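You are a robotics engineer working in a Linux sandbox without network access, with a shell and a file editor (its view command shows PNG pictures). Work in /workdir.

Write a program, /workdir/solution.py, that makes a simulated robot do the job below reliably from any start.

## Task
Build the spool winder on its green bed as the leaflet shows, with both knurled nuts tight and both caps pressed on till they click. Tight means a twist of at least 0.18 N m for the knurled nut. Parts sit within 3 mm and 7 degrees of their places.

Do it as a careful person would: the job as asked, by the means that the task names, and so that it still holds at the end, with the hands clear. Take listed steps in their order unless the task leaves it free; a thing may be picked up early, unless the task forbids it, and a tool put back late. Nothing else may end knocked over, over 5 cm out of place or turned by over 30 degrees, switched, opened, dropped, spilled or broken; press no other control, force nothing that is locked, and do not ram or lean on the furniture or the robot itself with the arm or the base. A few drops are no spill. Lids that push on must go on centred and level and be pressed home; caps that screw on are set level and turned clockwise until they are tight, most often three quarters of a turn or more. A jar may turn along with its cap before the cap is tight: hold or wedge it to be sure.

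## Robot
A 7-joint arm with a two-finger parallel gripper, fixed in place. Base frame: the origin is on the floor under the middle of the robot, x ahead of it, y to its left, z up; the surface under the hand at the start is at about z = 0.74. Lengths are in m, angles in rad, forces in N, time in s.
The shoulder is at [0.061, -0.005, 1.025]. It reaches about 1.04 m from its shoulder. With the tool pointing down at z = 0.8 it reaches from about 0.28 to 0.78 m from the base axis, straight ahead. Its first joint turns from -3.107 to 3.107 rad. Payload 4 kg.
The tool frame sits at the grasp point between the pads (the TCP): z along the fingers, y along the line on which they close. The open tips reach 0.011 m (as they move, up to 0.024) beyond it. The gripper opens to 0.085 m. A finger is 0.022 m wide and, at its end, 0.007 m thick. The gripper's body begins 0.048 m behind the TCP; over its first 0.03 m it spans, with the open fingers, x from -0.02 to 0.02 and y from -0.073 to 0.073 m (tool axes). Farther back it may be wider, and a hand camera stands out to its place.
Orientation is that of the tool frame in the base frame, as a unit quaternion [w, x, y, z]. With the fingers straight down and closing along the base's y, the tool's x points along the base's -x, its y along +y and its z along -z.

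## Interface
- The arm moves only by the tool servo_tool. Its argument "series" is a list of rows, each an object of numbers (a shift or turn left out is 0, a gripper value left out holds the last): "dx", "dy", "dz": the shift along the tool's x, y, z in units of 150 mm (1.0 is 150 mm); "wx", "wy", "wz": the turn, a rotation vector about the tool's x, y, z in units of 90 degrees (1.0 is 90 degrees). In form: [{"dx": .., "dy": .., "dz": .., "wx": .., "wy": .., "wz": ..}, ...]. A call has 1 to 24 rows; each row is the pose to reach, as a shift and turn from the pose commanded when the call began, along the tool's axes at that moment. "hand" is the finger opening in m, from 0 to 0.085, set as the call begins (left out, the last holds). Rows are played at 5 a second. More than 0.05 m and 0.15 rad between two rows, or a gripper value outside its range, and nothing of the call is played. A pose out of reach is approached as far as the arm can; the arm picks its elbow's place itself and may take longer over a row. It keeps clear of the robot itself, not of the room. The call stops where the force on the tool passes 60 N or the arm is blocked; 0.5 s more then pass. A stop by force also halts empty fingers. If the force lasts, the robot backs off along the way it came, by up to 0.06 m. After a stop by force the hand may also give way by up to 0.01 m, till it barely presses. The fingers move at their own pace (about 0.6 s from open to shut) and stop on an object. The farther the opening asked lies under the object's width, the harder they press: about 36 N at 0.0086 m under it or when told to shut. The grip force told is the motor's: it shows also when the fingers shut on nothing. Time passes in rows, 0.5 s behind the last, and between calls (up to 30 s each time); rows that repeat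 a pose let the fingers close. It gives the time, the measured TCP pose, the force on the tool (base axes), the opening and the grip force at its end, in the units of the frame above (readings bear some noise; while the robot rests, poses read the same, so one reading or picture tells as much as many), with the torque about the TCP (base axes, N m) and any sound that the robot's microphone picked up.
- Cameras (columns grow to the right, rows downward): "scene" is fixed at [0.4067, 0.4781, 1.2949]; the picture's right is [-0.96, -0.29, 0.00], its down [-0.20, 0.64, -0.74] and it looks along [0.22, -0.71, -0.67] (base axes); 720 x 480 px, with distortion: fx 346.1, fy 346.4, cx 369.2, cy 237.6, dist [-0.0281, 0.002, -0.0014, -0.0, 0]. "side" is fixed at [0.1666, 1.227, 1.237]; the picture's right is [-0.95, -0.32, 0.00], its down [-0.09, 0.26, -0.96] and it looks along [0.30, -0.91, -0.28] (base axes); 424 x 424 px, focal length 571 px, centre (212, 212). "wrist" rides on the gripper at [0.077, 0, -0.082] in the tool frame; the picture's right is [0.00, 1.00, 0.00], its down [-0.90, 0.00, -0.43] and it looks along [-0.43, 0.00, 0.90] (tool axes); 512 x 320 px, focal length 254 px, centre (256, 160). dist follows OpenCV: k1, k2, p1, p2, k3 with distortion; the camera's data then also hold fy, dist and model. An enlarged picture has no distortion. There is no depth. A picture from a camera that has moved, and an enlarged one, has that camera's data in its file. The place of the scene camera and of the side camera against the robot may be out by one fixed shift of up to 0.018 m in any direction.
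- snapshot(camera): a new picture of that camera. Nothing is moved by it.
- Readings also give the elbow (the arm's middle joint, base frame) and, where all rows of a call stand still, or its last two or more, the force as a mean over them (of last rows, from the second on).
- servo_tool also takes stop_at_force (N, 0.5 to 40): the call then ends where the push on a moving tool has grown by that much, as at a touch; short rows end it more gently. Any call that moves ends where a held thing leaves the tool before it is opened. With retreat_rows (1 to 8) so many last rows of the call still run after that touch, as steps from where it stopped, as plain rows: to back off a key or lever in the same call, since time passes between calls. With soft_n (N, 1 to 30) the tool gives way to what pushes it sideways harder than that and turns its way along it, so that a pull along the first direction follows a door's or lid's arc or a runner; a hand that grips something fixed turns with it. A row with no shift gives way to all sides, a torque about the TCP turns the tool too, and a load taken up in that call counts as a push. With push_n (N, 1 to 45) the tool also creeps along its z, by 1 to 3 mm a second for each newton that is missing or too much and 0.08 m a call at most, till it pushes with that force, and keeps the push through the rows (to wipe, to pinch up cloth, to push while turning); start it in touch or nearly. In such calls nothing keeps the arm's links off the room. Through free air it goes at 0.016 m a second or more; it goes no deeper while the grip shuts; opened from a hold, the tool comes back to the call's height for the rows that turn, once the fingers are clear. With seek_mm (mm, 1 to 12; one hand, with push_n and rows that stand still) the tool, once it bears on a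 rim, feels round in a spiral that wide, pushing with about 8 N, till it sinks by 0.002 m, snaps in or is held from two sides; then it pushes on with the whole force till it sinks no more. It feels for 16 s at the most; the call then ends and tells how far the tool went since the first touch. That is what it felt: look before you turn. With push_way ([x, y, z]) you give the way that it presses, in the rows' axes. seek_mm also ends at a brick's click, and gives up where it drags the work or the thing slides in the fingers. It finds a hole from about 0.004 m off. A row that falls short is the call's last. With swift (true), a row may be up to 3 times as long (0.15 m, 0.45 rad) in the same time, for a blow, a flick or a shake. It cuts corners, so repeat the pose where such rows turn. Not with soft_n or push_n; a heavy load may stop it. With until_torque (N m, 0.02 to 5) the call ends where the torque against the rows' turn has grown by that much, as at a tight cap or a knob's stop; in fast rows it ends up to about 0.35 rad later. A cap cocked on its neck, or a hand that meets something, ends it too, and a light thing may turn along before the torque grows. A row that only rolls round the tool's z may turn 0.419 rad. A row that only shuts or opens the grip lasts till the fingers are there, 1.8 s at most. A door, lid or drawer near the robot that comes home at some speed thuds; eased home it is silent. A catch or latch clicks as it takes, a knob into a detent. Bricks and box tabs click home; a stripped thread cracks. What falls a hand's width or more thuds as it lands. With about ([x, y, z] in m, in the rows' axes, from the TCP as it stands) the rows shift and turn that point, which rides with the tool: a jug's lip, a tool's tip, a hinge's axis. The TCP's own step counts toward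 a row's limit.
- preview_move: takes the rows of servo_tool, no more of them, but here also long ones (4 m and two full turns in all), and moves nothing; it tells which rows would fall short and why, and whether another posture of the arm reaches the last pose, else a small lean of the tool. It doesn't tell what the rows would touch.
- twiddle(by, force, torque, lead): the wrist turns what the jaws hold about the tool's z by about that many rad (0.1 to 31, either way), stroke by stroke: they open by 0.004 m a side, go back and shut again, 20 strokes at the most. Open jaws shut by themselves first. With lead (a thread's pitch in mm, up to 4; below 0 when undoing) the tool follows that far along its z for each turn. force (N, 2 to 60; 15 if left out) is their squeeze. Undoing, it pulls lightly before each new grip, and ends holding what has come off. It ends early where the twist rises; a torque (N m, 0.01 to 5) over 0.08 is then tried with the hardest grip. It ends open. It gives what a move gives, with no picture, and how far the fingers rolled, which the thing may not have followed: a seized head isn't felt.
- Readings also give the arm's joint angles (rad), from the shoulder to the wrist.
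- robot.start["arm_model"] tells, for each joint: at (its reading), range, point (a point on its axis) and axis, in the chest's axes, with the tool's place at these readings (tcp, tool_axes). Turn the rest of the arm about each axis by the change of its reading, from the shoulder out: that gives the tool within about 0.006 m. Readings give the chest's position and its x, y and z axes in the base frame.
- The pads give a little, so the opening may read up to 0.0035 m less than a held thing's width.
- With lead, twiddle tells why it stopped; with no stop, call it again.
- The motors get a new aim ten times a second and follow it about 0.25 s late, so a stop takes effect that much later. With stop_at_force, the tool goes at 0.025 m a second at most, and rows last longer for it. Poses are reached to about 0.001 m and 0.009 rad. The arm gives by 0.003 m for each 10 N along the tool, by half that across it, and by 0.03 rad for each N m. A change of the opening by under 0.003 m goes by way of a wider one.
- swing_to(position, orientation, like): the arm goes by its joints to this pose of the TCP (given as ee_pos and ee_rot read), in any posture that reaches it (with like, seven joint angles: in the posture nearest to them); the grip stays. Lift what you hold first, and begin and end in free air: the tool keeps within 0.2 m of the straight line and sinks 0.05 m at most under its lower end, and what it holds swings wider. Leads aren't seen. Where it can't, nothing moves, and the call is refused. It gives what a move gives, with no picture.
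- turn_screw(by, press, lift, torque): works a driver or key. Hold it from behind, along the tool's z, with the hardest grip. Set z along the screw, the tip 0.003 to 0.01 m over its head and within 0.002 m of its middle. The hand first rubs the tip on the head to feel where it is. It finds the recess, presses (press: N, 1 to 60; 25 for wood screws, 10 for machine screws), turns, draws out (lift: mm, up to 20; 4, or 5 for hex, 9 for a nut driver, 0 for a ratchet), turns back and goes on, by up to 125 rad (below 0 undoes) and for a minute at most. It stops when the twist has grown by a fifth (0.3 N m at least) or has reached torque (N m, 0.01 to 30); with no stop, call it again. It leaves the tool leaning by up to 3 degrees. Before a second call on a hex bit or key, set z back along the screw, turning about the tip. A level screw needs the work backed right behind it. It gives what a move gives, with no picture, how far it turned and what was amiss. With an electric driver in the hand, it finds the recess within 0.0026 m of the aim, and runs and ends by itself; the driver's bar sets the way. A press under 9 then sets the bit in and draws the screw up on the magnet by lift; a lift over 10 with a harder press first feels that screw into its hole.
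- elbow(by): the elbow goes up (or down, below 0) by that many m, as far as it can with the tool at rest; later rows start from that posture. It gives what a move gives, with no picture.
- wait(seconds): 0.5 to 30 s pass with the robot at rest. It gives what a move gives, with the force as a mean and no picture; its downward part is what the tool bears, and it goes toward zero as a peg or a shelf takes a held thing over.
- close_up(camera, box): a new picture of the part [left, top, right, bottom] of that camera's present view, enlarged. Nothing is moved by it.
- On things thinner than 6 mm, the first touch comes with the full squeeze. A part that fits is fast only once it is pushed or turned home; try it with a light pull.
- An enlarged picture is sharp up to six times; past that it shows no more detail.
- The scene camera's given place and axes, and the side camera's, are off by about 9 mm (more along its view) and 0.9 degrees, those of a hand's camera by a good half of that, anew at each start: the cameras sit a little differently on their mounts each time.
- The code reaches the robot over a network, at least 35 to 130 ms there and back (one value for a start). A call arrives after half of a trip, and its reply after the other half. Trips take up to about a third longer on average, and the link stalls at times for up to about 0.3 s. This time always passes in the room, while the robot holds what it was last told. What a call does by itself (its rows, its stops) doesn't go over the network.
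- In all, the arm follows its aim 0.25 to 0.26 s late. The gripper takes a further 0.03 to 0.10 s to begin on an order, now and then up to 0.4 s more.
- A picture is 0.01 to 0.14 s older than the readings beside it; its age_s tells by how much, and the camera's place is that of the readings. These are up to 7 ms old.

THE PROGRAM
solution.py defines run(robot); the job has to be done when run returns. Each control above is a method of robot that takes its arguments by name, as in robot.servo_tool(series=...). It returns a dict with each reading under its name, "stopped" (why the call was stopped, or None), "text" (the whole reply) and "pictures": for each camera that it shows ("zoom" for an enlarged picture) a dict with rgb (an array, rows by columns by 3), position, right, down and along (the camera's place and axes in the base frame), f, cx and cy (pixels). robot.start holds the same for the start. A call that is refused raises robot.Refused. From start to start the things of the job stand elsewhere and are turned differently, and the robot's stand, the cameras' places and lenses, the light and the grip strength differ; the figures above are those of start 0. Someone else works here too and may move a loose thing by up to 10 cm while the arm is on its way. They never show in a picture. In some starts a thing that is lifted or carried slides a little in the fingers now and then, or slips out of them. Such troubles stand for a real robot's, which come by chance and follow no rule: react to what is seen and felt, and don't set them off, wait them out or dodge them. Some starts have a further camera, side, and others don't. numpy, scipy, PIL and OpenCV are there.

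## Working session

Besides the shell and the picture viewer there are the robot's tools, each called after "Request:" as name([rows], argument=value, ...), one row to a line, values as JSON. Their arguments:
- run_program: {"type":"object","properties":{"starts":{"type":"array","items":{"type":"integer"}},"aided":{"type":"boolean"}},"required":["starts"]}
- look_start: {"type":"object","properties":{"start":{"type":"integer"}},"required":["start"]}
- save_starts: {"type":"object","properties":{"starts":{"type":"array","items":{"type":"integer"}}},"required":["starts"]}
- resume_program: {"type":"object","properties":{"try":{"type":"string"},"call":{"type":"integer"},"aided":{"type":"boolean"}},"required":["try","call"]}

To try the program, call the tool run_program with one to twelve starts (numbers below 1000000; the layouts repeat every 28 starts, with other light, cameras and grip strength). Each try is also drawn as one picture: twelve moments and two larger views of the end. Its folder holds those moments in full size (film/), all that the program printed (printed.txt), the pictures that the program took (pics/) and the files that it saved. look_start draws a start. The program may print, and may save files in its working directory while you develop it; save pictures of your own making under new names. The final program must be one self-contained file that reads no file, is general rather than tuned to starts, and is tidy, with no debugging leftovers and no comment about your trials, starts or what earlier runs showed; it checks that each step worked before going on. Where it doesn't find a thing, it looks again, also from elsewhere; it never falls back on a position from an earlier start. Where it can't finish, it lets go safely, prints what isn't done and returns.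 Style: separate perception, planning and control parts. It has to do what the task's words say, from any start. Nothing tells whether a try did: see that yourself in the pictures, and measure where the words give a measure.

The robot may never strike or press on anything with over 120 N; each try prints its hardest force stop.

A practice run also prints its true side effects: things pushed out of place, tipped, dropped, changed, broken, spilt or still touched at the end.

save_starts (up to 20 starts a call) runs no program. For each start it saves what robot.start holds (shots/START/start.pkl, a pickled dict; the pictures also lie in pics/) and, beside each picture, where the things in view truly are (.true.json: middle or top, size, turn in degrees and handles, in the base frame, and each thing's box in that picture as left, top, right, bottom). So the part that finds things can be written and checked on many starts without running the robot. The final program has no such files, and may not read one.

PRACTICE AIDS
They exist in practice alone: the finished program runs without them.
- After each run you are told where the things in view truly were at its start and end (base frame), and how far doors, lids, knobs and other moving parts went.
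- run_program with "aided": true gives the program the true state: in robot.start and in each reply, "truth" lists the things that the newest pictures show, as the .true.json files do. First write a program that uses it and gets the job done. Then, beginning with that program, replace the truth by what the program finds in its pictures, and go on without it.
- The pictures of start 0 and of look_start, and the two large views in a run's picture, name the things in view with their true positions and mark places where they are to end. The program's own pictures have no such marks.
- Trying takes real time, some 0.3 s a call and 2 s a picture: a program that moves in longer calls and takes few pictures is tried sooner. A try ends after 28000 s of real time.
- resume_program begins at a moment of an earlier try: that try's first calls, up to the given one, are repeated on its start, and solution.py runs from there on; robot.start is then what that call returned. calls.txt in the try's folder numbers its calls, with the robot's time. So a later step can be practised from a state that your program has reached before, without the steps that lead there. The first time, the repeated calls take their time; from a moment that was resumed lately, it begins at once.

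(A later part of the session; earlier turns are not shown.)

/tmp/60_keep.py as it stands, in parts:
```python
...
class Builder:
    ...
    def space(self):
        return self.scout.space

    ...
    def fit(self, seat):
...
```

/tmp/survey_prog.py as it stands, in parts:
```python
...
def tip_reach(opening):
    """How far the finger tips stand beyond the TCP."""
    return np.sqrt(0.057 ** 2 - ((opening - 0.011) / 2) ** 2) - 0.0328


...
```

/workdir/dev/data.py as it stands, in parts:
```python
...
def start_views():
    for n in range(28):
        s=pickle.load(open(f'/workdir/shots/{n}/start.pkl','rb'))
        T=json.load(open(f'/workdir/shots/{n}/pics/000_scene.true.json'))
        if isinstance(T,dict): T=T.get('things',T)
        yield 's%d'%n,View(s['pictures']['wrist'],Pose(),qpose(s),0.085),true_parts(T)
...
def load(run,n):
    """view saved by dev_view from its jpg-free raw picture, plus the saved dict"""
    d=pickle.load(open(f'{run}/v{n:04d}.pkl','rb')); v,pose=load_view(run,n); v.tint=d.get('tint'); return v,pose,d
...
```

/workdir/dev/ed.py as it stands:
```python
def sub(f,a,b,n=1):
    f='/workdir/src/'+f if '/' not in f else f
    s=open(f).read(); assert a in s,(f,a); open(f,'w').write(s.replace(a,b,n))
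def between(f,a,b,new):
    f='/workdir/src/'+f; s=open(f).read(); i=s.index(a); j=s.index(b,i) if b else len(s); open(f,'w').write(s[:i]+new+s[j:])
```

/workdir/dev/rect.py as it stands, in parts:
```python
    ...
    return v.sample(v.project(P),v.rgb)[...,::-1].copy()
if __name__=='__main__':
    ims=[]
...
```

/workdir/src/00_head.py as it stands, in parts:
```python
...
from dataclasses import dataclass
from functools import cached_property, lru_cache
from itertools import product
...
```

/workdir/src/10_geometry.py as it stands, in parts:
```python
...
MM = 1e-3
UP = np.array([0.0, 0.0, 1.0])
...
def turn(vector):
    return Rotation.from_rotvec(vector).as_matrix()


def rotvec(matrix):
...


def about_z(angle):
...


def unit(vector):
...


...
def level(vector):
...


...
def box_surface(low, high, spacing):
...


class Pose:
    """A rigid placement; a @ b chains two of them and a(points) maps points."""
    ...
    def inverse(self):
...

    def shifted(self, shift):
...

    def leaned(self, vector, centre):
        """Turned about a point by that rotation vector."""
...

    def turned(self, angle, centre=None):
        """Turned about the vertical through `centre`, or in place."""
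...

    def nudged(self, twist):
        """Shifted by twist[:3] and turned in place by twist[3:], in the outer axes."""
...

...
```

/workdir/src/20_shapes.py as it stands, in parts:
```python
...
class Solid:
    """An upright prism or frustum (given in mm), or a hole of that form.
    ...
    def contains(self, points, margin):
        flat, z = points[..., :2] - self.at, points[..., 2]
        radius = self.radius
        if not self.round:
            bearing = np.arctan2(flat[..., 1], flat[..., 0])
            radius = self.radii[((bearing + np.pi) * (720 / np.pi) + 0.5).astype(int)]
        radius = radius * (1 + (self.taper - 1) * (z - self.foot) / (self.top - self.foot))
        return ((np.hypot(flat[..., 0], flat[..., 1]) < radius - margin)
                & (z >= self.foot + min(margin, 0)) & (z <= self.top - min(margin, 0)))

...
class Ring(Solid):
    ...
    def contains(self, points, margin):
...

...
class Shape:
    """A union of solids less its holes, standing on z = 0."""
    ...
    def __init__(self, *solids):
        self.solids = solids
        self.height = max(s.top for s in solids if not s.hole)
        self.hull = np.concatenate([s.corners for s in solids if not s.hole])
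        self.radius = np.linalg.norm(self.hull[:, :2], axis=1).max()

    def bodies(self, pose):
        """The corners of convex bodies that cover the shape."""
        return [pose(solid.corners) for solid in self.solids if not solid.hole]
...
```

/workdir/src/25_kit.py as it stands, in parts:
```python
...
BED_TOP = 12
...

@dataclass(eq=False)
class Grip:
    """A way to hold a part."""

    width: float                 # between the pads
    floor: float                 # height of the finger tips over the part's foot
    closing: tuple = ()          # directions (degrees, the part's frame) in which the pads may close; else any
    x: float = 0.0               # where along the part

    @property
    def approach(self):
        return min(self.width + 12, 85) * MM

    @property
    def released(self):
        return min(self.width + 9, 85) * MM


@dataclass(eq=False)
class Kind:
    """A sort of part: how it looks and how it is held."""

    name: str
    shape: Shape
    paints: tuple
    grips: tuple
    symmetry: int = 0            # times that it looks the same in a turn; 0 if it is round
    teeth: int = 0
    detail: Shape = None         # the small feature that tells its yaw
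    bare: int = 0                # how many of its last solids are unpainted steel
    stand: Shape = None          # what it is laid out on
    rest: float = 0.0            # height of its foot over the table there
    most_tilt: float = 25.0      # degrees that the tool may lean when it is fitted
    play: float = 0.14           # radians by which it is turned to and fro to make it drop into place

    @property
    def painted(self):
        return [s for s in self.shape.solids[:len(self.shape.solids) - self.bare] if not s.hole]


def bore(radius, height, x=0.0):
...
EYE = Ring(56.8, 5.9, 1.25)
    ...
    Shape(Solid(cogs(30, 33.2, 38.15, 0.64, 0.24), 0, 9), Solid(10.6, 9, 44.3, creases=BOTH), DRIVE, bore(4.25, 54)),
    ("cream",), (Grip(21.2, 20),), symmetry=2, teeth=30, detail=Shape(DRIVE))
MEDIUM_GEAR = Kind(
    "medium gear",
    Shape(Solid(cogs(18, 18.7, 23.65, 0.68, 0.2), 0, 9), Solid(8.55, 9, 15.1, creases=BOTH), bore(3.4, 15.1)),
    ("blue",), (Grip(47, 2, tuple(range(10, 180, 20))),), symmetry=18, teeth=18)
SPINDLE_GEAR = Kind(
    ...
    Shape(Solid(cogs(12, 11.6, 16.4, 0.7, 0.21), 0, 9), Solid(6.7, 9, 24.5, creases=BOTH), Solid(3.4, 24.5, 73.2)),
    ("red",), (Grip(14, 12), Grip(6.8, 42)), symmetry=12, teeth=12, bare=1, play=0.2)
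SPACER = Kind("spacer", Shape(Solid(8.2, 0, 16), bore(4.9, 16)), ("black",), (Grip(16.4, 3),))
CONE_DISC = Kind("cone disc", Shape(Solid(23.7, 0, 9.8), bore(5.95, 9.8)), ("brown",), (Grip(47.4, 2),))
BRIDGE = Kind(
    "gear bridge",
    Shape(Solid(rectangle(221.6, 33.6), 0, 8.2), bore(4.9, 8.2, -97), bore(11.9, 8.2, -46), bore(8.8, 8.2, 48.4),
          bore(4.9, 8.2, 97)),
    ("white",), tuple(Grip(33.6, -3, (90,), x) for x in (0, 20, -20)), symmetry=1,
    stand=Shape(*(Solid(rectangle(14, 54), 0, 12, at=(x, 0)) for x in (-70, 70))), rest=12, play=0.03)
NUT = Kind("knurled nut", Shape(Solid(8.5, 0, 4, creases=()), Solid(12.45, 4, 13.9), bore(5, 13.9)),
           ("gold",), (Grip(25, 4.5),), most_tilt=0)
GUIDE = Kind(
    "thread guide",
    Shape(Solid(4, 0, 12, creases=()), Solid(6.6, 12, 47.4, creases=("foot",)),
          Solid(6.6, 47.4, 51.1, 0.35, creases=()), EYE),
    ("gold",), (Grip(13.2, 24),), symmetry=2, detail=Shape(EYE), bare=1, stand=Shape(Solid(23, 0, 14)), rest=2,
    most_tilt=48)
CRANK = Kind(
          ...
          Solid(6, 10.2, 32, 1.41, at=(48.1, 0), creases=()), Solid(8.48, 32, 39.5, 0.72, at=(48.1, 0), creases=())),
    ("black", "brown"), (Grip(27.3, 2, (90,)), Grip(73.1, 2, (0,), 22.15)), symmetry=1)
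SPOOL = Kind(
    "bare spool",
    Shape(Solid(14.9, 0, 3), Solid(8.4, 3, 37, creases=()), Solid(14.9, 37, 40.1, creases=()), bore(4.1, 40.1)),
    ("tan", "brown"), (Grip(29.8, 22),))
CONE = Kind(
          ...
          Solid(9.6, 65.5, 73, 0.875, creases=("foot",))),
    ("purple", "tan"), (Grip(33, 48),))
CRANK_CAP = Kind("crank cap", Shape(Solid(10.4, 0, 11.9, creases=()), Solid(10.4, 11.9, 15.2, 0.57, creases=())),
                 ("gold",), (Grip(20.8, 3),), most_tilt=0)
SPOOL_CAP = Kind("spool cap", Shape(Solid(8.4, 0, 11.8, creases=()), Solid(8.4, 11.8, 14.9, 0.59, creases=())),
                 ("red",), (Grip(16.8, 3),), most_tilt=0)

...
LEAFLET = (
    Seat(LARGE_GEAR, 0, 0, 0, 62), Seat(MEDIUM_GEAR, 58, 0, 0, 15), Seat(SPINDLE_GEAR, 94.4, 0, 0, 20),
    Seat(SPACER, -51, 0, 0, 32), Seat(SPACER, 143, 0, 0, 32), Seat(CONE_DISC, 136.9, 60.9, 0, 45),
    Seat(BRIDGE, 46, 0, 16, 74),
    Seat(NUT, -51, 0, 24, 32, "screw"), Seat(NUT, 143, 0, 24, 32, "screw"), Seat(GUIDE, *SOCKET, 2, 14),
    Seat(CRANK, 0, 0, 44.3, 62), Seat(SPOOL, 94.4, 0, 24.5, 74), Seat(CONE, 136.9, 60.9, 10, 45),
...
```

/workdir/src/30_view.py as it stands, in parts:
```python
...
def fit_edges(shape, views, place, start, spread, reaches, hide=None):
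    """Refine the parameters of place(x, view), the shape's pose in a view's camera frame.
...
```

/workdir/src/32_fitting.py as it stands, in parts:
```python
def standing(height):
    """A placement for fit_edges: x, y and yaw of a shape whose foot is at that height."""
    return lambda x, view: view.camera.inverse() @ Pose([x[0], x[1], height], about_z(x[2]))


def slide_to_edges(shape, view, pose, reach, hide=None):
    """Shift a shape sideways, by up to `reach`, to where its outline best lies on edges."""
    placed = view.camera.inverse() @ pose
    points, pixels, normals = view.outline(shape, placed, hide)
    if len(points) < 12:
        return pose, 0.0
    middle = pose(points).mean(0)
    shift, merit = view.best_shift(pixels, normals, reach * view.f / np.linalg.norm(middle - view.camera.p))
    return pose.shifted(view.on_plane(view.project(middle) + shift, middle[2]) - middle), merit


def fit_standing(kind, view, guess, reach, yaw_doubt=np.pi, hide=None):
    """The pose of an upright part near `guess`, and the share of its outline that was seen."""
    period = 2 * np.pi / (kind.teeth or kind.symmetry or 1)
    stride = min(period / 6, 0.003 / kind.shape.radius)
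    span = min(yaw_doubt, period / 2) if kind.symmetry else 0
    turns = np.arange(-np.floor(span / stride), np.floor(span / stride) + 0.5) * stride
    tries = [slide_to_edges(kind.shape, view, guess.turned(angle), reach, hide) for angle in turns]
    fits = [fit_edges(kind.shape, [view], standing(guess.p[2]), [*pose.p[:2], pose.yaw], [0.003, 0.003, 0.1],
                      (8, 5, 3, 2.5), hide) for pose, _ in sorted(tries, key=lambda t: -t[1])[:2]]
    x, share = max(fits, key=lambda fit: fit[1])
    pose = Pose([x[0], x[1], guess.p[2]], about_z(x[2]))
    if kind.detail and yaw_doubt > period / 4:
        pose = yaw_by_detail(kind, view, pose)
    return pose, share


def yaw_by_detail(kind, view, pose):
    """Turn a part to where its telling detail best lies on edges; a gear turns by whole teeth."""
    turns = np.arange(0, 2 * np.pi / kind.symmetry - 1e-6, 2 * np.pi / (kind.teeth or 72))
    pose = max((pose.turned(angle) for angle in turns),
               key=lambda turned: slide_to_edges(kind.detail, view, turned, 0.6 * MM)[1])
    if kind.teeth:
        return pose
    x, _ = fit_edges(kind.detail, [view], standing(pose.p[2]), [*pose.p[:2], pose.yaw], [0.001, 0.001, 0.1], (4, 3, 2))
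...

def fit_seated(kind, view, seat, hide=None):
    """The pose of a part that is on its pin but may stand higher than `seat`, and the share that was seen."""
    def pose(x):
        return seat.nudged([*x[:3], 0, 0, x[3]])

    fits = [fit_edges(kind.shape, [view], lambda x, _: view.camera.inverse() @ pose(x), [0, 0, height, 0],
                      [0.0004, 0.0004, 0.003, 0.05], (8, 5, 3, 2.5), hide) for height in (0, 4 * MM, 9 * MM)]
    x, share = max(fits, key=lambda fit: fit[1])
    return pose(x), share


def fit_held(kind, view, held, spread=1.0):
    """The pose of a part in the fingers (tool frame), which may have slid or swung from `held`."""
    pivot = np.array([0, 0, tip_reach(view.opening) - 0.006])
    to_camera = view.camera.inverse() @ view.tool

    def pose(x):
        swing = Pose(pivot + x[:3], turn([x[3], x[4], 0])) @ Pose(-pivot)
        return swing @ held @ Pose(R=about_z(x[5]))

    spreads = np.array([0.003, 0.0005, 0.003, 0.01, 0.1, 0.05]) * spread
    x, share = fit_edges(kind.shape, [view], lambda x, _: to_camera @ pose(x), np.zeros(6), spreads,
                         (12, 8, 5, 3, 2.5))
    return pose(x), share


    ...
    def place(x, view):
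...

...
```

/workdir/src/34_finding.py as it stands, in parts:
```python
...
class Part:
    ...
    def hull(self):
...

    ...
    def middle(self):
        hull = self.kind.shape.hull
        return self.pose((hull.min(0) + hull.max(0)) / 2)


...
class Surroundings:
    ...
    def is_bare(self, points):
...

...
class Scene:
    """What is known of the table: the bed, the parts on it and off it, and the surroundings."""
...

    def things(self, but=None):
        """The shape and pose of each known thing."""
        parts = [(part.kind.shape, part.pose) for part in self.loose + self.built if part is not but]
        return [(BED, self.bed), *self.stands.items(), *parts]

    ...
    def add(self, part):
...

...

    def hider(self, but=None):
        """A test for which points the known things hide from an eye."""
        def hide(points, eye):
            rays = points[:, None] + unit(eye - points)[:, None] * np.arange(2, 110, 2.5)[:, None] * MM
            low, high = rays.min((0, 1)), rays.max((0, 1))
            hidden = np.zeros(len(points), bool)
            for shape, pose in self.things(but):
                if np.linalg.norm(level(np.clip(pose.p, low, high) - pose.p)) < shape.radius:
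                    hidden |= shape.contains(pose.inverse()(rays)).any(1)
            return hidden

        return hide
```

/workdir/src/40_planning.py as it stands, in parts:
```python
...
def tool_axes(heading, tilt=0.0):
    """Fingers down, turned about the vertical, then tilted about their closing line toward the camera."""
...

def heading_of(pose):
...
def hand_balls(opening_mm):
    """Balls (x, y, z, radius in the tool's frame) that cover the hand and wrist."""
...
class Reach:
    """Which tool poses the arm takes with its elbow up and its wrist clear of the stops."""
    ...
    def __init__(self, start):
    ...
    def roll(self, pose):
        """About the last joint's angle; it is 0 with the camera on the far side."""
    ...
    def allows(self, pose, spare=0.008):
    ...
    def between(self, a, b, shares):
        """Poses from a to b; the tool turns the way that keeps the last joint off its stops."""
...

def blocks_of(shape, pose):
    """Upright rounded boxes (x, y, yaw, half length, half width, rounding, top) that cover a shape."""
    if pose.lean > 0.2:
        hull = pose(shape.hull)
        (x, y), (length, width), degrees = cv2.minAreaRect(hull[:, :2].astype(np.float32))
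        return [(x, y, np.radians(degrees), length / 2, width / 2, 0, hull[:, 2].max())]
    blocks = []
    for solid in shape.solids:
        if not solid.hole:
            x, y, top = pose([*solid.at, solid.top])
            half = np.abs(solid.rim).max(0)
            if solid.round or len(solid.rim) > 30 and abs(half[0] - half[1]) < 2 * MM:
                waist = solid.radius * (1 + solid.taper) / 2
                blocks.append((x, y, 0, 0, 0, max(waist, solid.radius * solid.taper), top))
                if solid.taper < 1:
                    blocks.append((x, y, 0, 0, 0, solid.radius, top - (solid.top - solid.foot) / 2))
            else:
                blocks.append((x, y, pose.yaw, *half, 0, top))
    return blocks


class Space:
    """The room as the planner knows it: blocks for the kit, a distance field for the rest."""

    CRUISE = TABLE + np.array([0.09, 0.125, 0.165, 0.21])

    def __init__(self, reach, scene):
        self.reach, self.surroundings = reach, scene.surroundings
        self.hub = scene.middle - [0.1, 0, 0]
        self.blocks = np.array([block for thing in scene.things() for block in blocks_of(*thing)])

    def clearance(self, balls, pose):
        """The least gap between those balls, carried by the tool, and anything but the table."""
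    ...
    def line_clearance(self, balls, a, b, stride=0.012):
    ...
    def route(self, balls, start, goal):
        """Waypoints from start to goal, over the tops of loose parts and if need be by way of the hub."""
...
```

```bash
cd /workdir; cp -r src src_v1; cat > /tmp/e1.py <<'EOF'
exec(open('/workdir/dev/ed.py').read())
# ---- shapes: margins may be arrays
sub('20_shapes.py','''                & (z >= self.foot + min(margin, 0)) & (z <= self.top - min(margin, 0)))''',
'''                & (z >= self.foot + np.minimum(margin, 0)) & (z <= self.top - np.minimum(margin, 0)))''')
sub('20_shapes.py','''        self.radius = np.linalg.norm(self.hull[:, :2], axis=1).max()
''','''        self.radius = np.linalg.norm(self.hull[:, :2], axis=1).max()
        self.middle = (self.hull.min(0) + self.hull.max(0)) / 2
        self.size = np.ptp(self.hull, axis=0).max()
''')
# ---- kit
between('25_kit.py','''    width: float                 # between''','''    @property
    def approach''','''    width: float                 # between the pads
    span: tuple                  # the heights between which the part has that width
    floor: float                 # height of the finger tips over the foot of the upright part
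    closing: tuple = ()          # directions (degrees, the part's frame) in which the pads may close; else any
    x: float = 0.0               # where along the part

''')
sub('25_kit.py','''    play: float = 0.14           # radians by which it is turned to and fro to make it drop into place
''','''    play: float = 0.14           # radians by which it is turned to and fro to make it drop into place
    reversible: bool = False     # the same either way up
    topples: bool = False        # too slender to stand on the table
''')
for a,b in [('Grip(21.2, 20)','Grip(21.2, (20, 44), 20)'),('Grip(47, 2, tuple','Grip(47, (0, 9), 2, tuple'),
 ('(Grip(14, 12), Grip(6.8, 42)), symmetry=12','(Grip(14, (12, 24), 12), Grip(6.8, (40, 60), 42)), symmetry=12'),
 ('(Grip(16.4, 3),))','(Grip(16.4, (1, 15), 3),),\n              reversible=True)'),
 ('(Grip(47.4, 2),))','(Grip(47.4, (0, 10), 2),),\n                 reversible=True)'),
 ('Grip(33.6, -3, (90,), x)','Grip(33.6, (0, 8), -3, (90,), x)'),('rest=12, play=0.03)','rest=12, play=0.03,\n    reversible=True)'),
 ('Grip(25, 4.5)','Grip(25, (4, 14), 4.5)'),('(Grip(13.2, 24),), symmetry=2, detail=Shape(EYE), bare=1, stand=Shape(Solid(23, 0, 14)), rest=2,\n    most_tilt=48)',
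  '(Grip(13.2, (24, 46), 24),), symmetry=2, detail=Shape(EYE), bare=1,\n    stand=Shape(Solid(23, 0, 14)), rest=2, most_tilt=48, topples=True)'),
 ('(Grip(27.3, 2, (90,)), Grip(73.1, 2, (0,), 22.15))','(Grip(27.3, (0, 10), 2, (90,)), Grip(73.1, (0, 10), 2, (0,), 22.15))'),
 ('(Grip(29.8, 22),))','(Grip(29.8, (36, 41), 22),), reversible=True)'),('Grip(33, 48)','Grip(33, (48, 58), 48)'),
 ('Grip(20.8, 3)','Grip(20.8, (1, 12), 3)'),('Grip(16.8, 3)','Grip(16.8, (1, 12), 3)')]:
    sub('25_kit.py',a,b)
# ---- finding
sub('34_finding.py','''        hull = self.kind.shape.hull
        return self.pose((hull.min(0) + hull.max(0)) / 2)
''','''        return self.pose(self.kind.shape.middle)

    @property
    def upright(self):
        return self.pose.lean < 0.01
''')
# ---- fitting
between('32_fitting.py','def standing(height):','def slide_to_edges','''def resting(pose):
    """A placement for fit_edges: the shift in x and y of a shape from that pose, and its turn about the vertical."""
    return lambda x, view: view.camera.inverse() @ pose.nudged([x[0], x[1], 0, 0, 0, x[2]])


def fit_resting(shape, view, pose, spread, reaches, hide=None):
    """Shift and turn a shape on its support till it lies on edges; its pose and the share of it that was seen."""
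    x, share = fit_edges(shape, [view], resting(pose), np.zeros(3), [spread, spread, 0.1], reaches, hide)
    return pose.nudged([x[0], x[1], 0, 0, 0, x[2]]), share


''')
between('32_fitting.py','def fit_standing(','def fit_seated','''def fit_standing(kind, view, guess, reach, yaw_doubt=np.pi, hide=None):
    """The pose of a part near `guess`, at the same height and lean, and the share of its outline that was seen."""
    period = 2 * np.pi / (kind.teeth or kind.symmetry or 1)
    stride = min(period / 6, 0.003 / kind.shape.radius)
    span = min(yaw_doubt, period / 2) if kind.symmetry else 0
    turns = np.arange(-np.floor(span / stride), np.floor(span / stride) + 0.5) * stride
    tries = [slide_to_edges(kind.shape, view, guess.turned(angle), reach, hide) for angle in turns]
    pose, share = max((fit_resting(kind.shape, view, pose, 0.003, (8, 5, 3, 2.5), hide)
                       for pose, _ in sorted(tries, key=lambda t: -t[1])[:2]), key=lambda fit: fit[1])
    if kind.detail and yaw_doubt > period / 4:
        pose = yaw_by_detail(kind, view, pose)
    return pose, share


def yaw_by_detail(kind, view, pose):
    """Turn an upright part to where its telling detail best lies on edges; a gear turns by whole teeth."""
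    turns = np.arange(0, 2 * np.pi / kind.symmetry - 1e-6, 2 * np.pi / (kind.teeth or 72))
    pose = max((pose.turned(angle) for angle in turns),
               key=lambda turned: slide_to_edges(kind.detail, view, turned, 0.6 * MM)[1])
    return pose if kind.teeth else Pose(pose.p, fit_resting(kind.detail, view, pose, 0.001, (4, 3, 2))[0].R)


''')
sub('32_fitting.py','''    x, share = max(fits, key=lambda fit: fit[1])
    return pose(x), share


def fit_held(kind, view, held, spread=1.0):''','''    x, share = max(fits, key=lambda fit: fit[1])
    return (yaw_by_detail(kind, view, pose(x)) if kind.detail else pose(x)), share


def fit_held(kind, view, held):''')
sub('32_fitting.py','''    spreads = np.array([0.003, 0.0005, 0.003, 0.01, 0.1, 0.05]) * spread
''','''    spreads = [0.003, 0.0005, 0.003, 0.01, 0.1, 0.05]
''')
# ---- planning
between('40_planning.py','def blocks_of(','class Space','''def blocks_of(shape, pose):
    """Upright rounded boxes (x, y, yaw, half length, half width, rounding, top) that cover a shape."""
    blocks = []
    for solid in shape.solids:
        if solid.hole:
            continue
        x, y, top = pose([*solid.at, solid.top])
        half = np.abs(solid.rim).max(0)
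        if pose.lean > 0.1:
            corners = pose(solid.corners)
            (x, y), (length, width), degrees = cv2.minAreaRect(corners[:, :2].astype(np.float32))
            blocks.append((x, y, np.radians(degrees), length / 2, width / 2, 0, corners[:, 2].max()))
        elif solid.round or len(solid.rim) > 30 and abs(half[0] - half[1]) < 2 * MM:
            waist = solid.radius * (1 + solid.taper) / 2
            blocks.append((x, y, 0, 0, 0, max(waist, solid.radius * solid.taper), top))
            if solid.taper < 1:
                blocks.append((x, y, 0, 0, 0, solid.radius, top - (solid.top - solid.foot) / 2))
        else:
            blocks.append((x, y, pose.yaw, *half, 0, top))
    return blocks


''')
sub('40_planning.py','''    def __init__(self, reach, scene):
        self.reach, self.surroundings = reach, scene.surroundings
        self.hub = scene.middle - [0.1, 0, 0]
        self.blocks = np.array([block for thing in scene.things() for block in blocks_of(*thing)])''',
'''    def __init__(self, reach, scene, *without):
        self.reach, self.surroundings = reach, scene.surroundings
        self.hub = scene.middle - [0.1, 0, 0]
        self.blocks = np.array([block for thing in scene.things(*without) for block in blocks_of(*thing)])''')
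sub('34_finding.py','''    def things(self, but=None):
        """The shape and pose of each known thing."""
        parts = [(part.kind.shape, part.pose) for part in self.loose + self.built if part is not but]''',
'''    def things(self, *without):
        """The shape and pose of each known thing but those parts."""
        parts = [(part.kind.shape, part.pose) for part in self.loose + self.built if part not in without]''')
sub('34_finding.py','def hider(self, but=None):','def hider(self, *without):')
sub('34_finding.py','self.things(but):','self.things(*without):')
between('40_planning.py','@dataclass(eq=False)\nclass Hold',None,'''@dataclass(eq=False)
class Hold:
    """A part in the fingers; its poses are in the tool's frame."""

    kind: Kind
    grip: Grip
    pose: Pose
    seen: Pose = None            # the pose that pictures of the hand gave for it at first

    @property
    def tilt(self):
        return np.degrees(np.pi - self.pose.lean)

    @property
    def balls(self):
        skin = self.pose(self.kind.shape.skin)
        return np.c_[skin, np.zeros(len(skin))]

    @property
    def secure(self):
        """Whether the part's middle plane lies well within the pads."""
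        heights = np.arange(self.grip.span[0] + 0.5, self.grip.span[1])
        x, _, z = self.pose(MM * (np.outer(heights, UP) + [self.grip.x, 0, 0])).T
        depth = tip_reach(self.grip.width * MM) - z
        return np.sum((np.abs(x) < 0.0092) & (depth > 0.001) & (depth < 0.035)) >= 3

    def fouls(self, opening, tool=Pose()):
        """Whether the hand, moved by `tool` from where it holds the part, would touch it."""
        balls = hand_balls(round(opening / MM))
        points = (self.pose.inverse() @ tool)(balls[:, :3])
        return any(solid.contains(points, -balls[:, 3] - MM).any() for solid in self.kind.shape.solids if not solid.hole)

    def setting_down(self):
        """The part's pose on a floor at the origin with the hand clear of it: upright, else on its side, else None."""
        shape, balls = self.kind.shape, hand_balls(round(self.grip.released / MM))
        fingers = unit(level(self.pose.R[2]) + [1e-6, 0, 0])
        on_side = np.array([-UP, -np.cross(UP, fingers), -fingers])
        for axes in [on_side] if self.kind.topples else [np.eye(3), on_side]:
            pose = Pose(-level(axes @ shape.middle) - (shape.hull @ axes[2]).min() * UP, axes)
            if ((pose @ self.pose.inverse())(balls[:, :3])[:, 2] - balls[:, 3]).min() > 0.5 * MM:
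                return pose
        return None


@dataclass(eq=False)
class Grasp:
    """The tool's pose for taking a part, the pose before it, and the hold that will come of it."""

    tool: Pose
    hover: Pose
    hold: Hold
    sway: np.ndarray             # the tool's lean along its closing line, to which the pads will turn the part

    def unlike(self, other):
        return np.linalg.norm(rotvec(other.tool.R.T @ self.tool.R))


@dataclass(eq=False)
class Place:
    """The poses in which a part may be put down, and from how high it is lowered straight into them."""

    poses: list
    rise: float
    most_tilt: float = 180.0
    roll: float = 0.0            # the last joint's best angle there
    makeshifts: tuple = ()       # poses that will do till the part is taken afresh


ANY_YAW = np.radians(np.arange(0, 360, 10))


def meshing_yaw(gear, spot, neighbour):
    """A yaw at which a gear at `spot` has its teeth in its neighbour's gaps."""
    line = np.arctan2(*(spot - neighbour.pose.p)[1::-1])
    return line + np.pi + (np.pi - neighbour.kind.teeth * (neighbour.pose.yaw - line)) / gear.teeth


def place_of(seat, scene):
    kind = seat.kind
    spot = scene.bed(np.array([seat.x, seat.y, BED_TOP + seat.z]) * MM)
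    gears = [part for part in scene.built if part.kind.teeth]
    first = meshing_yaw(kind, spot, gears[-1]) if kind.teeth and gears else scene.bed.yaw
    yaws = first + 2 * np.pi * np.arange(kind.symmetry) / kind.symmetry if kind.symmetry else ANY_YAW
    return Place([Pose(spot, about_z(yaw)) for yaw in yaws], (seat.entry - seat.z + 4) * MM, kind.most_tilt,
                 2.4 if seat.fastening == "screw" else 0.0,
                 tuple(Pose(spot, about_z(yaw)) for yaw in ANY_YAW if kind.topples))


def plan_release(space, hold, place):
    """The cost and the pose of the best way to put a held part in a place; no pose if there is none."""
    best = (np.inf, None)
    if place is None or hold.tilt > place.most_tilt + 5:
        return best
    balls, to_tool = hand_balls(round(hold.grip.released / MM)), hold.pose.inverse()
    options = [(extra + (30 if place.roll else 3) * abs(space.reach.roll(goal @ to_tool) - place.roll), goal)
               for extra, goals in ((0, place.poses), (70, place.makeshifts)) for goal in goals]
    for cost, goal in sorted(options, key=lambda option: option[0]):
        tool = goal @ to_tool
        above = tool.shifted((place.rise + 0.005) * UP)
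        if cost < best[0] and space.reach.allows(tool) and space.reach.allows(above):
            gap = space.line_clearance(balls, above, tool, 0.02)
            cost += 60 * max(0, 1 - gap / 0.006) ** 2
            if gap > 0.0005 and cost < best[0]:
                best = (cost, goal)
    return best


def plan_parking(space, hold):
    """A pose on the bare table near the hub where a held part can be left and taken afresh, or None.

    A part that cannot be stood up is laid with its top toward the robot.
    """
    pose = hold.setting_down()
    if pose is None:
        return None
    yaws = ANY_YAW if pose.lean < 0.1 else np.radians([0, 15, -15, 30, -30])
    radius = np.linalg.norm(pose(hold.kind.shape.hull)[:, :2], axis=1).max()
    patch = box_surface((-radius, -radius, 0.004), (radius, radius, 0.005), 0.01)
    patch = patch[np.linalg.norm(patch[:, :2], axis=1) <= radius + 0.004]
    spots = space.hub + box_surface((-0.1, -0.3, 0), (0.2, 0.3, 1e-6), 0.02)[::2]
    spots = spots[np.argsort(np.linalg.norm(spots - space.hub, axis=1))]
    for room in (0.035, 0.02, 0.008):
        for spot in spots:
            if (space.surroundings.is_bare(spot + patch)
                    and space.clearance(np.c_[patch, np.zeros(len(patch))], Pose(spot)) > room
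                    and space.reach.allows(Pose(spot + 0.12 * UP, tool_axes(np.pi)))):
                goal = plan_release(space, hold, Place([Pose(spot, about_z(yaw)) @ pose for yaw in yaws], 0.03))[1]
                if goal is not None:
                    return goal
    return None


def pad_spot(opening, tilt):
    """The point of the tool that is level with the lowest finger corner, under the middle of the grip."""
    lean, half, height = abs(tilt), 0.011, 0.007
    along_tip = min(height / max(np.tan(lean), 1e-9), 2 * half / np.cos(lean) - height * np.tan(lean))
    inward = (along_tip - height * np.tan(lean)) / 2
    corner = np.array([-half, 0, tip_reach(opening)])
    return (corner + inward * np.array([np.cos(lean), 0, np.sin(lean)])) * [1 if tilt >= 0 else -1, 1, 1]


def closing_lines(part, grip):
    """The directions, none of them steep, in which the pads may close on a part."""
    axis = part.pose.R[:, 2]
    first = part.pose.R[:, 0] if grip.closing else unit(np.cross(UP, axis) + [0, 1e-6, 0])
    angles = [angle + side for angle in grip.closing for side in (0, 180)] or range(0, 360, 15)
    lines = [turn(axis * np.radians(angle)) @ first for angle in angles]
    return [line for line in lines if abs(line[2]) < 0.55]


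def grasps_of(part):
    """Each way to take a part, with a cost that grows as the tool leans or is off the part's middle."""
    kind = part.kind
    tilts = (0, 8, -8, 16, -16, 24, -24, 32, -32, 40, 48) + (() if part.upright else (-40, -48, 52, 56))
    for rank, grip in enumerate(kind.grips):
        touch = part.pose(np.array([grip.x, 0, np.mean(grip.span)]) * MM)
        usual = np.mean(grip.span) - grip.floor
        depths = (usual,) + (2.5,) * (grip.floor < 0) if part.upright else (9, 6.5, 5, 3.5, 2.5)
        sways = (0, 3, -3, 6, -6) if part.upright and len(grip.closing) == 1 else (0,)
        for line, depth, tilt, offset, sway in product(closing_lines(part, grip), depths, tilts, (0, 4, -4, 8, -8), sways):
            cost = (abs(tilt) + 5 * abs(sway) + 25 * rank + 0.8 * offset ** 2 + 5 * (depths[0] - depth)
                    + 100 * abs(line[2]))
            yield cost, partial(grasp_of, part, grip, touch, line, depth * MM, np.radians(tilt), offset * MM, sway)


def grasp_of(part, grip, touch, line, depth, tilt, offset, sway):
    """The grasp that closes along a line on the point `touch`, with the finger tips that much deeper."""
    down = unit(line * line[2] - UP)
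    across = np.cross(line, down)
    axes = np.stack([across, line, down], 1) @ turn([0, tilt, 0])
    spot = touch + depth * down
    square = Pose(spot + offset * across - axes @ pad_spot(grip.width * MM, tilt), axes)
    aside = -np.radians(sway) * across
    tool = square.leaned(aside, spot)
    rise = unit(UP - tool.R[:, 2])
    hover = tool.shifted(rise / rise[2] * max(0.07, part.hull[:, 2].max() - spot[2] + 0.03))
    return Grasp(tool, hover, Hold(part.kind, grip, square.inverse() @ part.pose), aside)


def onward_cost(space, part, hold, place):
    """The cost of getting a part from a hold to its place, at once or by way of the table."""
    direct = plan_release(space, hold, place)[0]
    pose = hold.setting_down()
    if pose is None or pose.lean > 0.1 and part.pose.lean < 1:
        return direct
    return min(direct, 250 if pose.lean > 0.1 else 200 if part.kind.stand else 60)


def plan_grasp(space, part, place, habit=None, failed=()):
    """The best grasp of a part that is bound for a place, or None. The space is without the part.

    It keeps to the grasp `habit` where that costs little, and away from those that `failed`.
    """
    reach, best = space.reach, (np.inf, None)
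    for cost, make in sorted(grasps_of(part), key=lambda option: option[0]):
        if cost >= best[0]:
            break
        grasp = make()
        hold, opening = grasp.hold, grasp.hold.grip.approach
        cost += 2 * abs(reach.roll(grasp.tool)) + sum(40 * (grasp.unlike(other) < 0.5) for other in failed)
        cost += 0 if habit is None else min(20, 40 * grasp.unlike(habit))
        if (cost >= best[0] or not hold.secure
                or not all(map(reach.allows, (grasp.tool, grasp.hover, grasp.tool.shifted(0.025 * UP))))):
            continue
        balls = hand_balls(round(opening / MM))
        gap = space.clearance(balls, grasp.tool)
        way_in = (grasp.tool.inverse() @ grasp.hover).p
        if (gap <= 0.001 or cost + 100 * max(0, 1 - gap / 0.007) ** 2 >= best[0]
                or any(hold.fouls(opening, Pose(share * way_in)) for share in (0, 0.1, 0.2, 0.35, 0.5))
                or hold.fouls(hold.grip.width * MM + 0.007)):
            continue
        gap = min(gap, space.line_clearance(balls, grasp.hover, grasp.tool))
        cost += 100 * max(0, 1 - gap / 0.007) ** 2
        if gap > 0.001 and cost < best[0]:
            cost += onward_cost(space, part, hold, place)
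            if cost < best[0]:
                best = (cost, grasp)
    return best[1]


''')
sub('00_head.py','cached_property, lru_cache','cached_property, lru_cache, partial')
EOF
python3 /tmp/e1.py; dev/build.sh; cat dev/plan_all.py; cat dev/data.py
```

```text
exec(open('/workdir/dev/data.py').read())
import collections
class Sur:
    def __init__(s,g): s.g=g
    def distance(s,P):
        g=s.g; return np.minimum(P[:,1]-(g[1]-0.132), np.where(abs(P[:,1]-g[1]-0.285)<0.23,((g[0]+0.075-P[:,0])*0.81+(P[:,2]-0.74)*0.586),1))
    def is_bare(s,P): return s.distance(P).min()>0
    def exempt(s,b): pass
for n,(name,v,P) in enumerate(start_views()):
    if len(sys.argv)>1 and str(n) not in sys.argv[1:]: continue
    st=pickle.load(open(f'/workdir/shots/{n}/start.pkl','rb')); reach=Reach(st)
    g=[p for k,p in P if k is GUIDE]
    if not g or len(P)<15: print(n,'incomplete',len(P))
    if not g: continue
    g=g[0].p; sc=Scene(Pose([g[0]-0.1605,g[1]+0.340,0.74],about_z(-np.pi/2))); sc.surroundings=Sur(g)
    for k,p in P: sc.add(Part(k,p))
    out=[]; t0=time.time(); cur=Pose(sc.middle+[0,0,0.3],tool_axes(np.pi))
    for seat in LEAFLET:
        part=next((p for p in sc.loose if p.kind is seat.kind),None); place=place_of(seat,sc)
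        if part is None: sc.built.append(Part(seat.kind,Pose(place.spot,about_z(place.yaws[0])))); continue
        for it in range(3):
            sp=Space(reach,sc); gr=plan_grasp(sp,part,place)
            if gr is None: out.append(seat.kind.name+' NOGRASP'); sc.loose.remove(part); goal=None; break
            if sp.route(hand_balls(40),cur,gr.hover) is None: out.append(seat.kind.name+' NOROUTE1')
            sc.loose.remove(part); sp=Space(reach,sc); h=gr.hold; balls=np.r_[hand_balls(round(h.grip.width)),h.balls]
            goal=plan_release(sp,h,place)[1] if h.tilt<seat.kind.most_tilt+1 else None
            if np.abs(gr.sway).max()>0 or h.grip is not seat.kind.grips[0] or h.tilt>30: out.append('%s sway%.0f g%d t%.0f'%(seat.kind.name,np.degrees(np.linalg.norm(gr.sway)),seat.kind.grips.index(h.grip),h.tilt))
            if goal is not None:
                cur=goal.shifted((place.rise+0.005)*UP)@h.pose.inverse()
                if sp.route(balls,gr.tool.shifted(0.022*UP),cur) is None: out.append(seat.kind.name+' NOROUTE2')
                cur=goal.shifted(0.07*UP)@h.pose.inverse(); break
            pk=plan_parking(sp,h); out.append('park '+seat.kind.name+('' if pk else ' NOPARK'))
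            if pk is None: break
            if sp.route(balls,gr.tool.shifted(0.022*UP),pk.shifted(0.03*UP)@h.pose.inverse()) is None: out.append('NOROUTE3')
            cur=pk.shifted(0.08*UP)@h.pose.inverse(); part=Part(seat.kind,pk); sc.loose.insert(0,part)
        sc.built.append(Part(seat.kind,goal or Pose(place.spot,about_z(place.yaws[0]))))
    print(n,'%.0fs'%(time.time()-t0),out,flush=True)
import sys,runpy,pickle,json,glob,os,time
import numpy as np, cv2
S=runpy.run_path('/workdir/solution.py'); globals().update({k:v for k,v in S.items() if not k.startswith('__')})
BYNAME={k.name:k for k in KINDS}
def true_parts(T,table=0.74):
    out=[]
    for t in T:
        k=BYNAME.get(t['name'])
        if k:
            p=Pose([*t['centre'][:2],table+k.rest*MM],about_z(np.radians(t['yaw'])))
            if k is CRANK: p=p@Pose([-0.0222,0,0])
            out.append((k,p))
    return out
def qpose(r):
    w,x,y,z=r['ee_rot']; return Pose(r['ee_pos'],Rotation.from_quat([x,y,z,w]).as_matrix())
def start_views():
    for n in range(28):
        s=pickle.load(open(f'/workdir/shots/{n}/start.pkl','rb'))
        T=json.load(open(f'/workdir/shots/{n}/pics/000_scene.true.json'))
        if isinstance(T,dict): T=T.get('things',T)
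        yield 's%d'%n,View(s['pictures']['wrist'],Pose(),qpose(s),0.085),true_parts(T)
def survey_views():
    for f in sorted(glob.glob('/workdir/runs/*/survey.pkl')):
        d=pickle.load(open(f,'rb')); P=true_parts(d['start']['truth'])
        for i,v in enumerate(d['views']):
            yield f.split('/')[-2][4:]+'_%d'%i,View(v['pic'],Pose(),Pose(*v['tool']),0.085),P
def load_view(run,n):
    """a view saved by dev_view, with its raw picture"""
    d=pickle.load(open(f'{run}/v{n:04d}.pkl','rb'))
    for j in glob.glob(f'{run}/pics/*.json'):
        if j.endswith('true.json'): continue
        c=json.load(open(j))
        if 'position' in c and np.abs(np.array(c['position'])-d['given'][0]).max()<2e-5 and abs(c['f']-d.get('f',c['f']))<0.1:
            c['rgb']=cv2.imread(j[:-4]+'png')[...,::-1].copy()
            v=View(c,Pose(*d['given']).inverse()@Pose(*d['cam']),Pose(*d['tool']),d['opening'])
            return v,(None if d['pose'] is None else Pose(*d['pose']))
def draw(v,shape,pose,im=None,col=(0,255,0)):
    im=np.ascontiguousarray(v.rgb[...,::-1]).copy() if im is None else im
    for p in v.outline(shape,v.camera.inverse()@pose)[1]: cv2.circle(im,(int(p[0]*16),int(p[1]*16)),8,col,-1,cv2.LINE_AA,4)
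    return im
def load(run,n):
    """view saved by dev_view from its jpg-free raw picture, plus the saved dict"""
    d=pickle.load(open(f'{run}/v{n:04d}.pkl','rb')); v,pose=load_view(run,n); v.tint=d.get('tint'); return v,pose,d
PAL=np.array([(230,200,160),(90,170,90),(255,255,255),(170,230,250),(20,20,20),(40,60,120),(90,150,210),(0,215,255),(0,0,220),(220,80,0),(180,0,140)],np.uint8)
```

```bash
cd /workdir; cat > dev/plan_all.py <<'EOF'
exec(open('/workdir/dev/data.py').read())
import collections
class Sur:
    def __init__(s,g): s.g=g
    def distance(s,P):
        g=s.g; return np.minimum(P[:,1]-(g[1]-0.132), np.where(abs(P[:,1]-g[1]-0.285)<0.23,((g[0]+0.075-P[:,0])*0.81+(P[:,2]-0.74)*0.586),1))
    def is_bare(s,P): return s.distance(P).min()>0
    def exempt(s,b): pass
def scene_of(P):
    g=[p for k,p in P if k is GUIDE]
    if not g: return None
    g=g[0].p; sc=Scene(Pose([g[0]-0.1605,g[1]+0.340,0.74],about_z(-np.pi/2))); sc.surroundings=Sur(g)
    for k,p in P: sc.add(Part(k,p))
    return sc
def handle(reach,sc,seat,part,cur,out,talk=False):
    place=place_of(seat,sc); name=seat.kind.name
    for it in range(4):
        pl=place if part.upright or part.kind.stand else None
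        gr=plan_grasp(Space(reach,sc,part),part,pl)
        if gr is None: out.append(name+' NOGRASP'); sc.loose.remove(part); return None,cur
        if Space(reach,sc).route(hand_balls(40),cur,gr.hover) is None: out.append(name+' NOROUTE1')
        sc.loose.remove(part); sp=Space(reach,sc); h=gr.hold; balls=np.r_[hand_balls(round(h.grip.width)),h.balls]
        goal=plan_release(sp,h,pl)[1]
        off=h.pose(np.array([h.grip.x,0,np.mean(h.grip.span)])*MM)[0]*1e3
        if talk or np.abs(gr.sway).max()>0 or h.grip is not seat.kind.grips[0] or h.tilt>30 or (abs(off)>3 and h.tilt<1): out.append('%s sway%.0f g%d t%.0f o%.0f'%('' if talk else name,np.degrees(np.linalg.norm(gr.sway)),seat.kind.grips.index(h.grip),h.tilt,off))
        if goal is not None:
            cur=goal.shifted((place.rise+0.005)*UP)@h.pose.inverse()
            if sp.route(balls,gr.tool.shifted(0.022*UP),cur) is None: out.append(name+' NOROUTE2')
            return goal,goal.shifted(0.07*UP)@h.pose.inverse()
        pk=plan_parking(sp,h); out.append(('park ' if pk is None or pk.lean<0.1 else 'lay ')+('' if talk else name)+('' if pk else ' NOPARK'))
        if pk is None: return None,cur
        if sp.route(balls,gr.tool.shifted(0.022*UP),pk.shifted(0.03*UP)@h.pose.inverse()) is None: out.append('NOROUTE3')
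        cur=pk.shifted(0.08*UP)@h.pose.inverse(); part=Part(seat.kind,pk); sc.loose.insert(0,part)
    out.append(name+' ENDLESS'); sc.loose.remove(part); return None,cur
if __name__=='__main__' and 'plan_all' in sys.argv[0]:
  for n,(name,v,P) in enumerate(start_views()):
    if len(sys.argv)>1 and str(n) not in sys.argv[1:]: continue
    st=pickle.load(open(f'/workdir/shots/{n}/start.pkl','rb')); reach=Reach(st)
    sc=scene_of(P)
    if sc is None or len(P)<15: print(n,'incomplete',len(P))
    if sc is None: continue
    out=[]; t0=time.time(); cur=Pose(sc.middle+[0,0,0.3],tool_axes(np.pi))
    for seat in LEAFLET:
        part=next((p for p in sc.loose if p.kind is seat.kind),None); place=place_of(seat,sc); goal=None
        if part is not None: goal,cur=handle(reach,sc,seat,part,cur,out)
        sc.built.append(Part(seat.kind,goal or place.poses[0]))
    print(n,'%.0fs'%(time.time()-t0),out,flush=True)
EOF
(python3 dev/plan_all.py $(seq 0 2 27) > /tmp/plan_a.txt 2>&1 &); (python3 dev/plan_all.py $(seq 1 2 27) > /tmp/plan_b.txt 2>&1 &) ; sleep 100; cat /tmp/plan_a.txt /tmp/plan_b.txt
```

```text
0 24s ['park knurled nut']
2 33s ['park knurled nut']
4 28s ['spool cap sway0 g0 t0 o-4']
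1 37s ['gear bridge sway0 g1 t0 o0', 'park crank cap', 'spool cap sway0 g0 t0 o-4']
3 21s ['crank handle sway6 g0 t8 o1', 'park spool cap']
```

```bash
cd /workdir; cat /tmp/plan_a.txt /tmp/plan_b.txt; grep -h "seated" runs/018_start*/log.txt | cut -c1-140 | grep -E "crank h|guide|large|bridge|spindle"
```

```text
0 24s ['park knurled nut']
2 33s ['park knurled nut']
4 28s ['spool cap sway0 g0 t0 o-4']
6 28s []
8 24s ['crank handle sway0 g0 t0 o4']
10 29s ['cone disc NOGRASP']
1 37s ['gear bridge sway0 g1 t0 o0', 'park crank cap', 'spool cap sway0 g0 t0 o-4']
3 21s ['crank handle sway6 g0 t8 o1', 'park spool cap']
5 42s ['park knurled nut', 'park crank cap']
7 42s ['spindle gear sway0 g1 t48 o-0', 'park spindle gear', 'gear bridge sway0 g2 t0 o-0', 'park crank cap', 'park spool cap']
9 34s ['spacer sway0 g0 t40 o-7', 'park spacer', 'park knurled nut', 'spool cap sway0 g0 t48 o-6', 'park spool cap']
[149 #93]   seated large gear d [ 0.02 -0.12 -0.24] -2.8 s0.96 p0.00 err[1 1 0] y0 t0
[264 #165]   seated spindle gear d [-0.13 -0.04  0.72] -0.8 s0.83 p0.00 err[0 0 0] y0 t0
[463 #280]   seated gear bridge d [ 0.48  0.35 -0.79] 0.0 s1.00 p0.00 err[ 0  0 -1] y-0 t0
[161 #93]   seated large gear d [-0.24 -0.14 -0.45] 0.1 s0.96 p0.00 err[-1  0  0] y0 t0
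[249 #146]   seated spindle gear d [ 0.41 -0.35 -0.34] -3.4 s0.94 p0.00 err[ 0  0 -1] y-0 t0
[596 #339]   seated gear bridge d [-0.42  0.3  -0.45] -0.0 s1.00 p0.00 err[0 0 0] y0 t0
[1084 #432]   seated thread guide d [-0.33 -0.05 -1.63] -0.4 s0.90 p0.00 err[-1  0 -2] y1 t0
[1119 #456]   seated crank handle d [ 0.42 -0.24  2.2 ] -1.1 s0.67 p0.00 err[0 2 3] y-0 t7
[164 #102]   seated large gear d [-0.55 -0.42 -0.5 ] -0.2 s0.94 p0.00 err[ 0 -1 -1] y-0 t0
[271 #173]   seated spindle gear d [ 0.21 -0.49  0.28] -0.2 s0.84 p0.00 err[0 0 0] y-0 t0
[484 #299]   seated gear bridge d [ 0.47 -0.41 -0.19] -0.0 s1.00 p0.00 err[ 0 -1  0] y-0 t0
[984 #412]   seated thread guide d [-0.09 -0.11 -1.37] -0.9 s0.89 p0.00 err[ 0  0 -1] y0 t0
[1020 #438]   seated crank handle d [-0.11 -0.58  1.82] -0.2 s0.61 p0.00 err[0 1 3] y-0 t7
```

```bash
cd /workdir; cat > /tmp/t.py <<'EOF'
exec(open('/workdir/dev/data.py').read())
for kind in (CONE_DISC,MEDIUM_GEAR,SPOOL,NUT,BRIDGE):
  part=Part(kind,Pose([0.5,0,0.74])); grip=kind.grips[0]
  touch = part.pose(np.array([grip.x, 0, np.mean(grip.span)]) * MM); usual = np.mean(grip.span) - grip.floor
  row=[]
  for tilt in (0,16,24,32,40,48,-32):
    r=''
    for off in (-8,-4,0,4,8):
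        g=grasp_of(part,grip,touch,np.array([0,1.,0]),usual*MM,np.radians(tilt),off*MM,0); r+='Y' if g.hold.secure else '.'
    row.append('%d:%s'%(tilt,r))
  print(kind.name,row)
part=Part(CONE_DISC,Pose([0.5,0,0.74])); grip=CONE_DISC.grips[0]
g=grasp_of(part,grip,part.pose([0,0,.005]),np.array([0,1.,0]),3*MM,np.radians(48),0,0)
P=g.hold.pose(np.outer(np.arange(0.5,10),UP)*MM); print(P[:,0]*1e3,(tip_reach(grip.width*MM)-P[:,2])*1e3)
EOF
python3 /tmp/t.py
```

```text
cone disc ['0:YYYYY', '16:.YYYY', '24:..YY.', '32:..YY.', '40:..Y..', '48:.YY..', '-32:.YY..']
medium gear ['0:YYYYY', '16:..YYY', '24:..YY.', '32:..YY.', '40:..Y..', '48:..Y..', '-32:.YY..']
bare spool ['0:YYYYY', '16:.YYYY', '24:YYYYY', '32:YYYYY', '40:YYYYY', '48:YYYYY', '-32:YYYYY']
knurled nut ['0:YYYYY', '16:YYYYY', '24:.YYY.', '32:.YYY.', '40:.YYY.', '48:.YYY.', '-32:.YYY.']
gear bridge ['0:YYYYY', '16:YYYYY', '24:YYYYY', '32:YYYY.', '40:.YYY.', '48:.YYY.', '-32:.YYYY']
[-12.61 -11.86 -11.12 -10.38  -9.63  -8.89  -8.15  -7.41  -6.66  -5.92] [-0.46  0.21  0.88  1.55  2.22  2.89  3.56  4.23  4.9   5.57]
```

```bash
cd /workdir; cat > /tmp/t.py <<'EOF'
exec(open('/workdir/dev/plan_all.py').read())
for n,(name,v,P) in enumerate(start_views()):
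    if n!=10: continue
    st=pickle.load(open(f'/workdir/shots/{n}/start.pkl','rb')); reach=Reach(st); sc=scene_of(P)
    for s in LEAFLET[:5]: sc.loose.remove(next(p for p in sc.loose if p.kind is s.kind))
    part=next(p for p in sc.loose if p.kind is CONE_DISC); print(part.pose.p, sc.middle, [(p.kind.name,np.round(p.pose.p[:2]-part.pose.p[:2],3)) for p in sc.loose if np.linalg.norm(p.pose.p-part.pose.p)<0.15])
    sp=Space(reach,sc,part); C=collections.Counter(); best=[]
    for cost,mk in grasps_of(part):
        g=mk(); h=g.hold
        if not h.secure: C['insec']+=1; continue
        if not all(map(reach.allows, (g.tool, g.hover, g.tool.shifted(0.025 * UP)))): C['reach']+=1; continue
        gap=sp.clearance(hand_balls(round(h.grip.approach/MM)),g.tool); best.append((gap,round(np.degrees(heading_of(g.tool))),round(h.tilt)))
        if gap<=0.001: C['gap']+=1; continue
        wi=(g.tool.inverse()@g.hover).p
        if any(h.fouls(h.grip.approach,Pose(s*wi)) for s in (0,.1,.2,.35,.5)): C['foul']+=1; continue
        if h.fouls(h.grip.width*MM+0.007): C['foul2']+=1; continue
        C['ok']+=1; print(h.tilt,h.setting_down() and h.setting_down().lean)
    print(C,sorted(best)[-5:])
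EOF
python3 /tmp/t.py;  cat /tmp/plan_a.txt /tmp/plan_b.txt | sort -n | tail -n +11
```

```text
[ 0.83 -0.25  0.74] [0.55 0.03 0.74] [('thread guide', array([-0.14, -0.01])), ('cone disc', array([0., 0.]))]
Counter({'reach': 742, 'insec': 504, 'gap': 74}) [(-0.006801746897477923, 30, 32), (-0.006801746897477812, -150, 32), (-0.005971361762662964, -150, 24), (-0.0059713617626628804, 30, 24), (-0.00394158450501989, -165, 48)]
10 29s ['cone disc NOGRASP']
12 39s ['spacer sway0 g0 t32 o-5', 'park spacer', 'park knurled nut']
```

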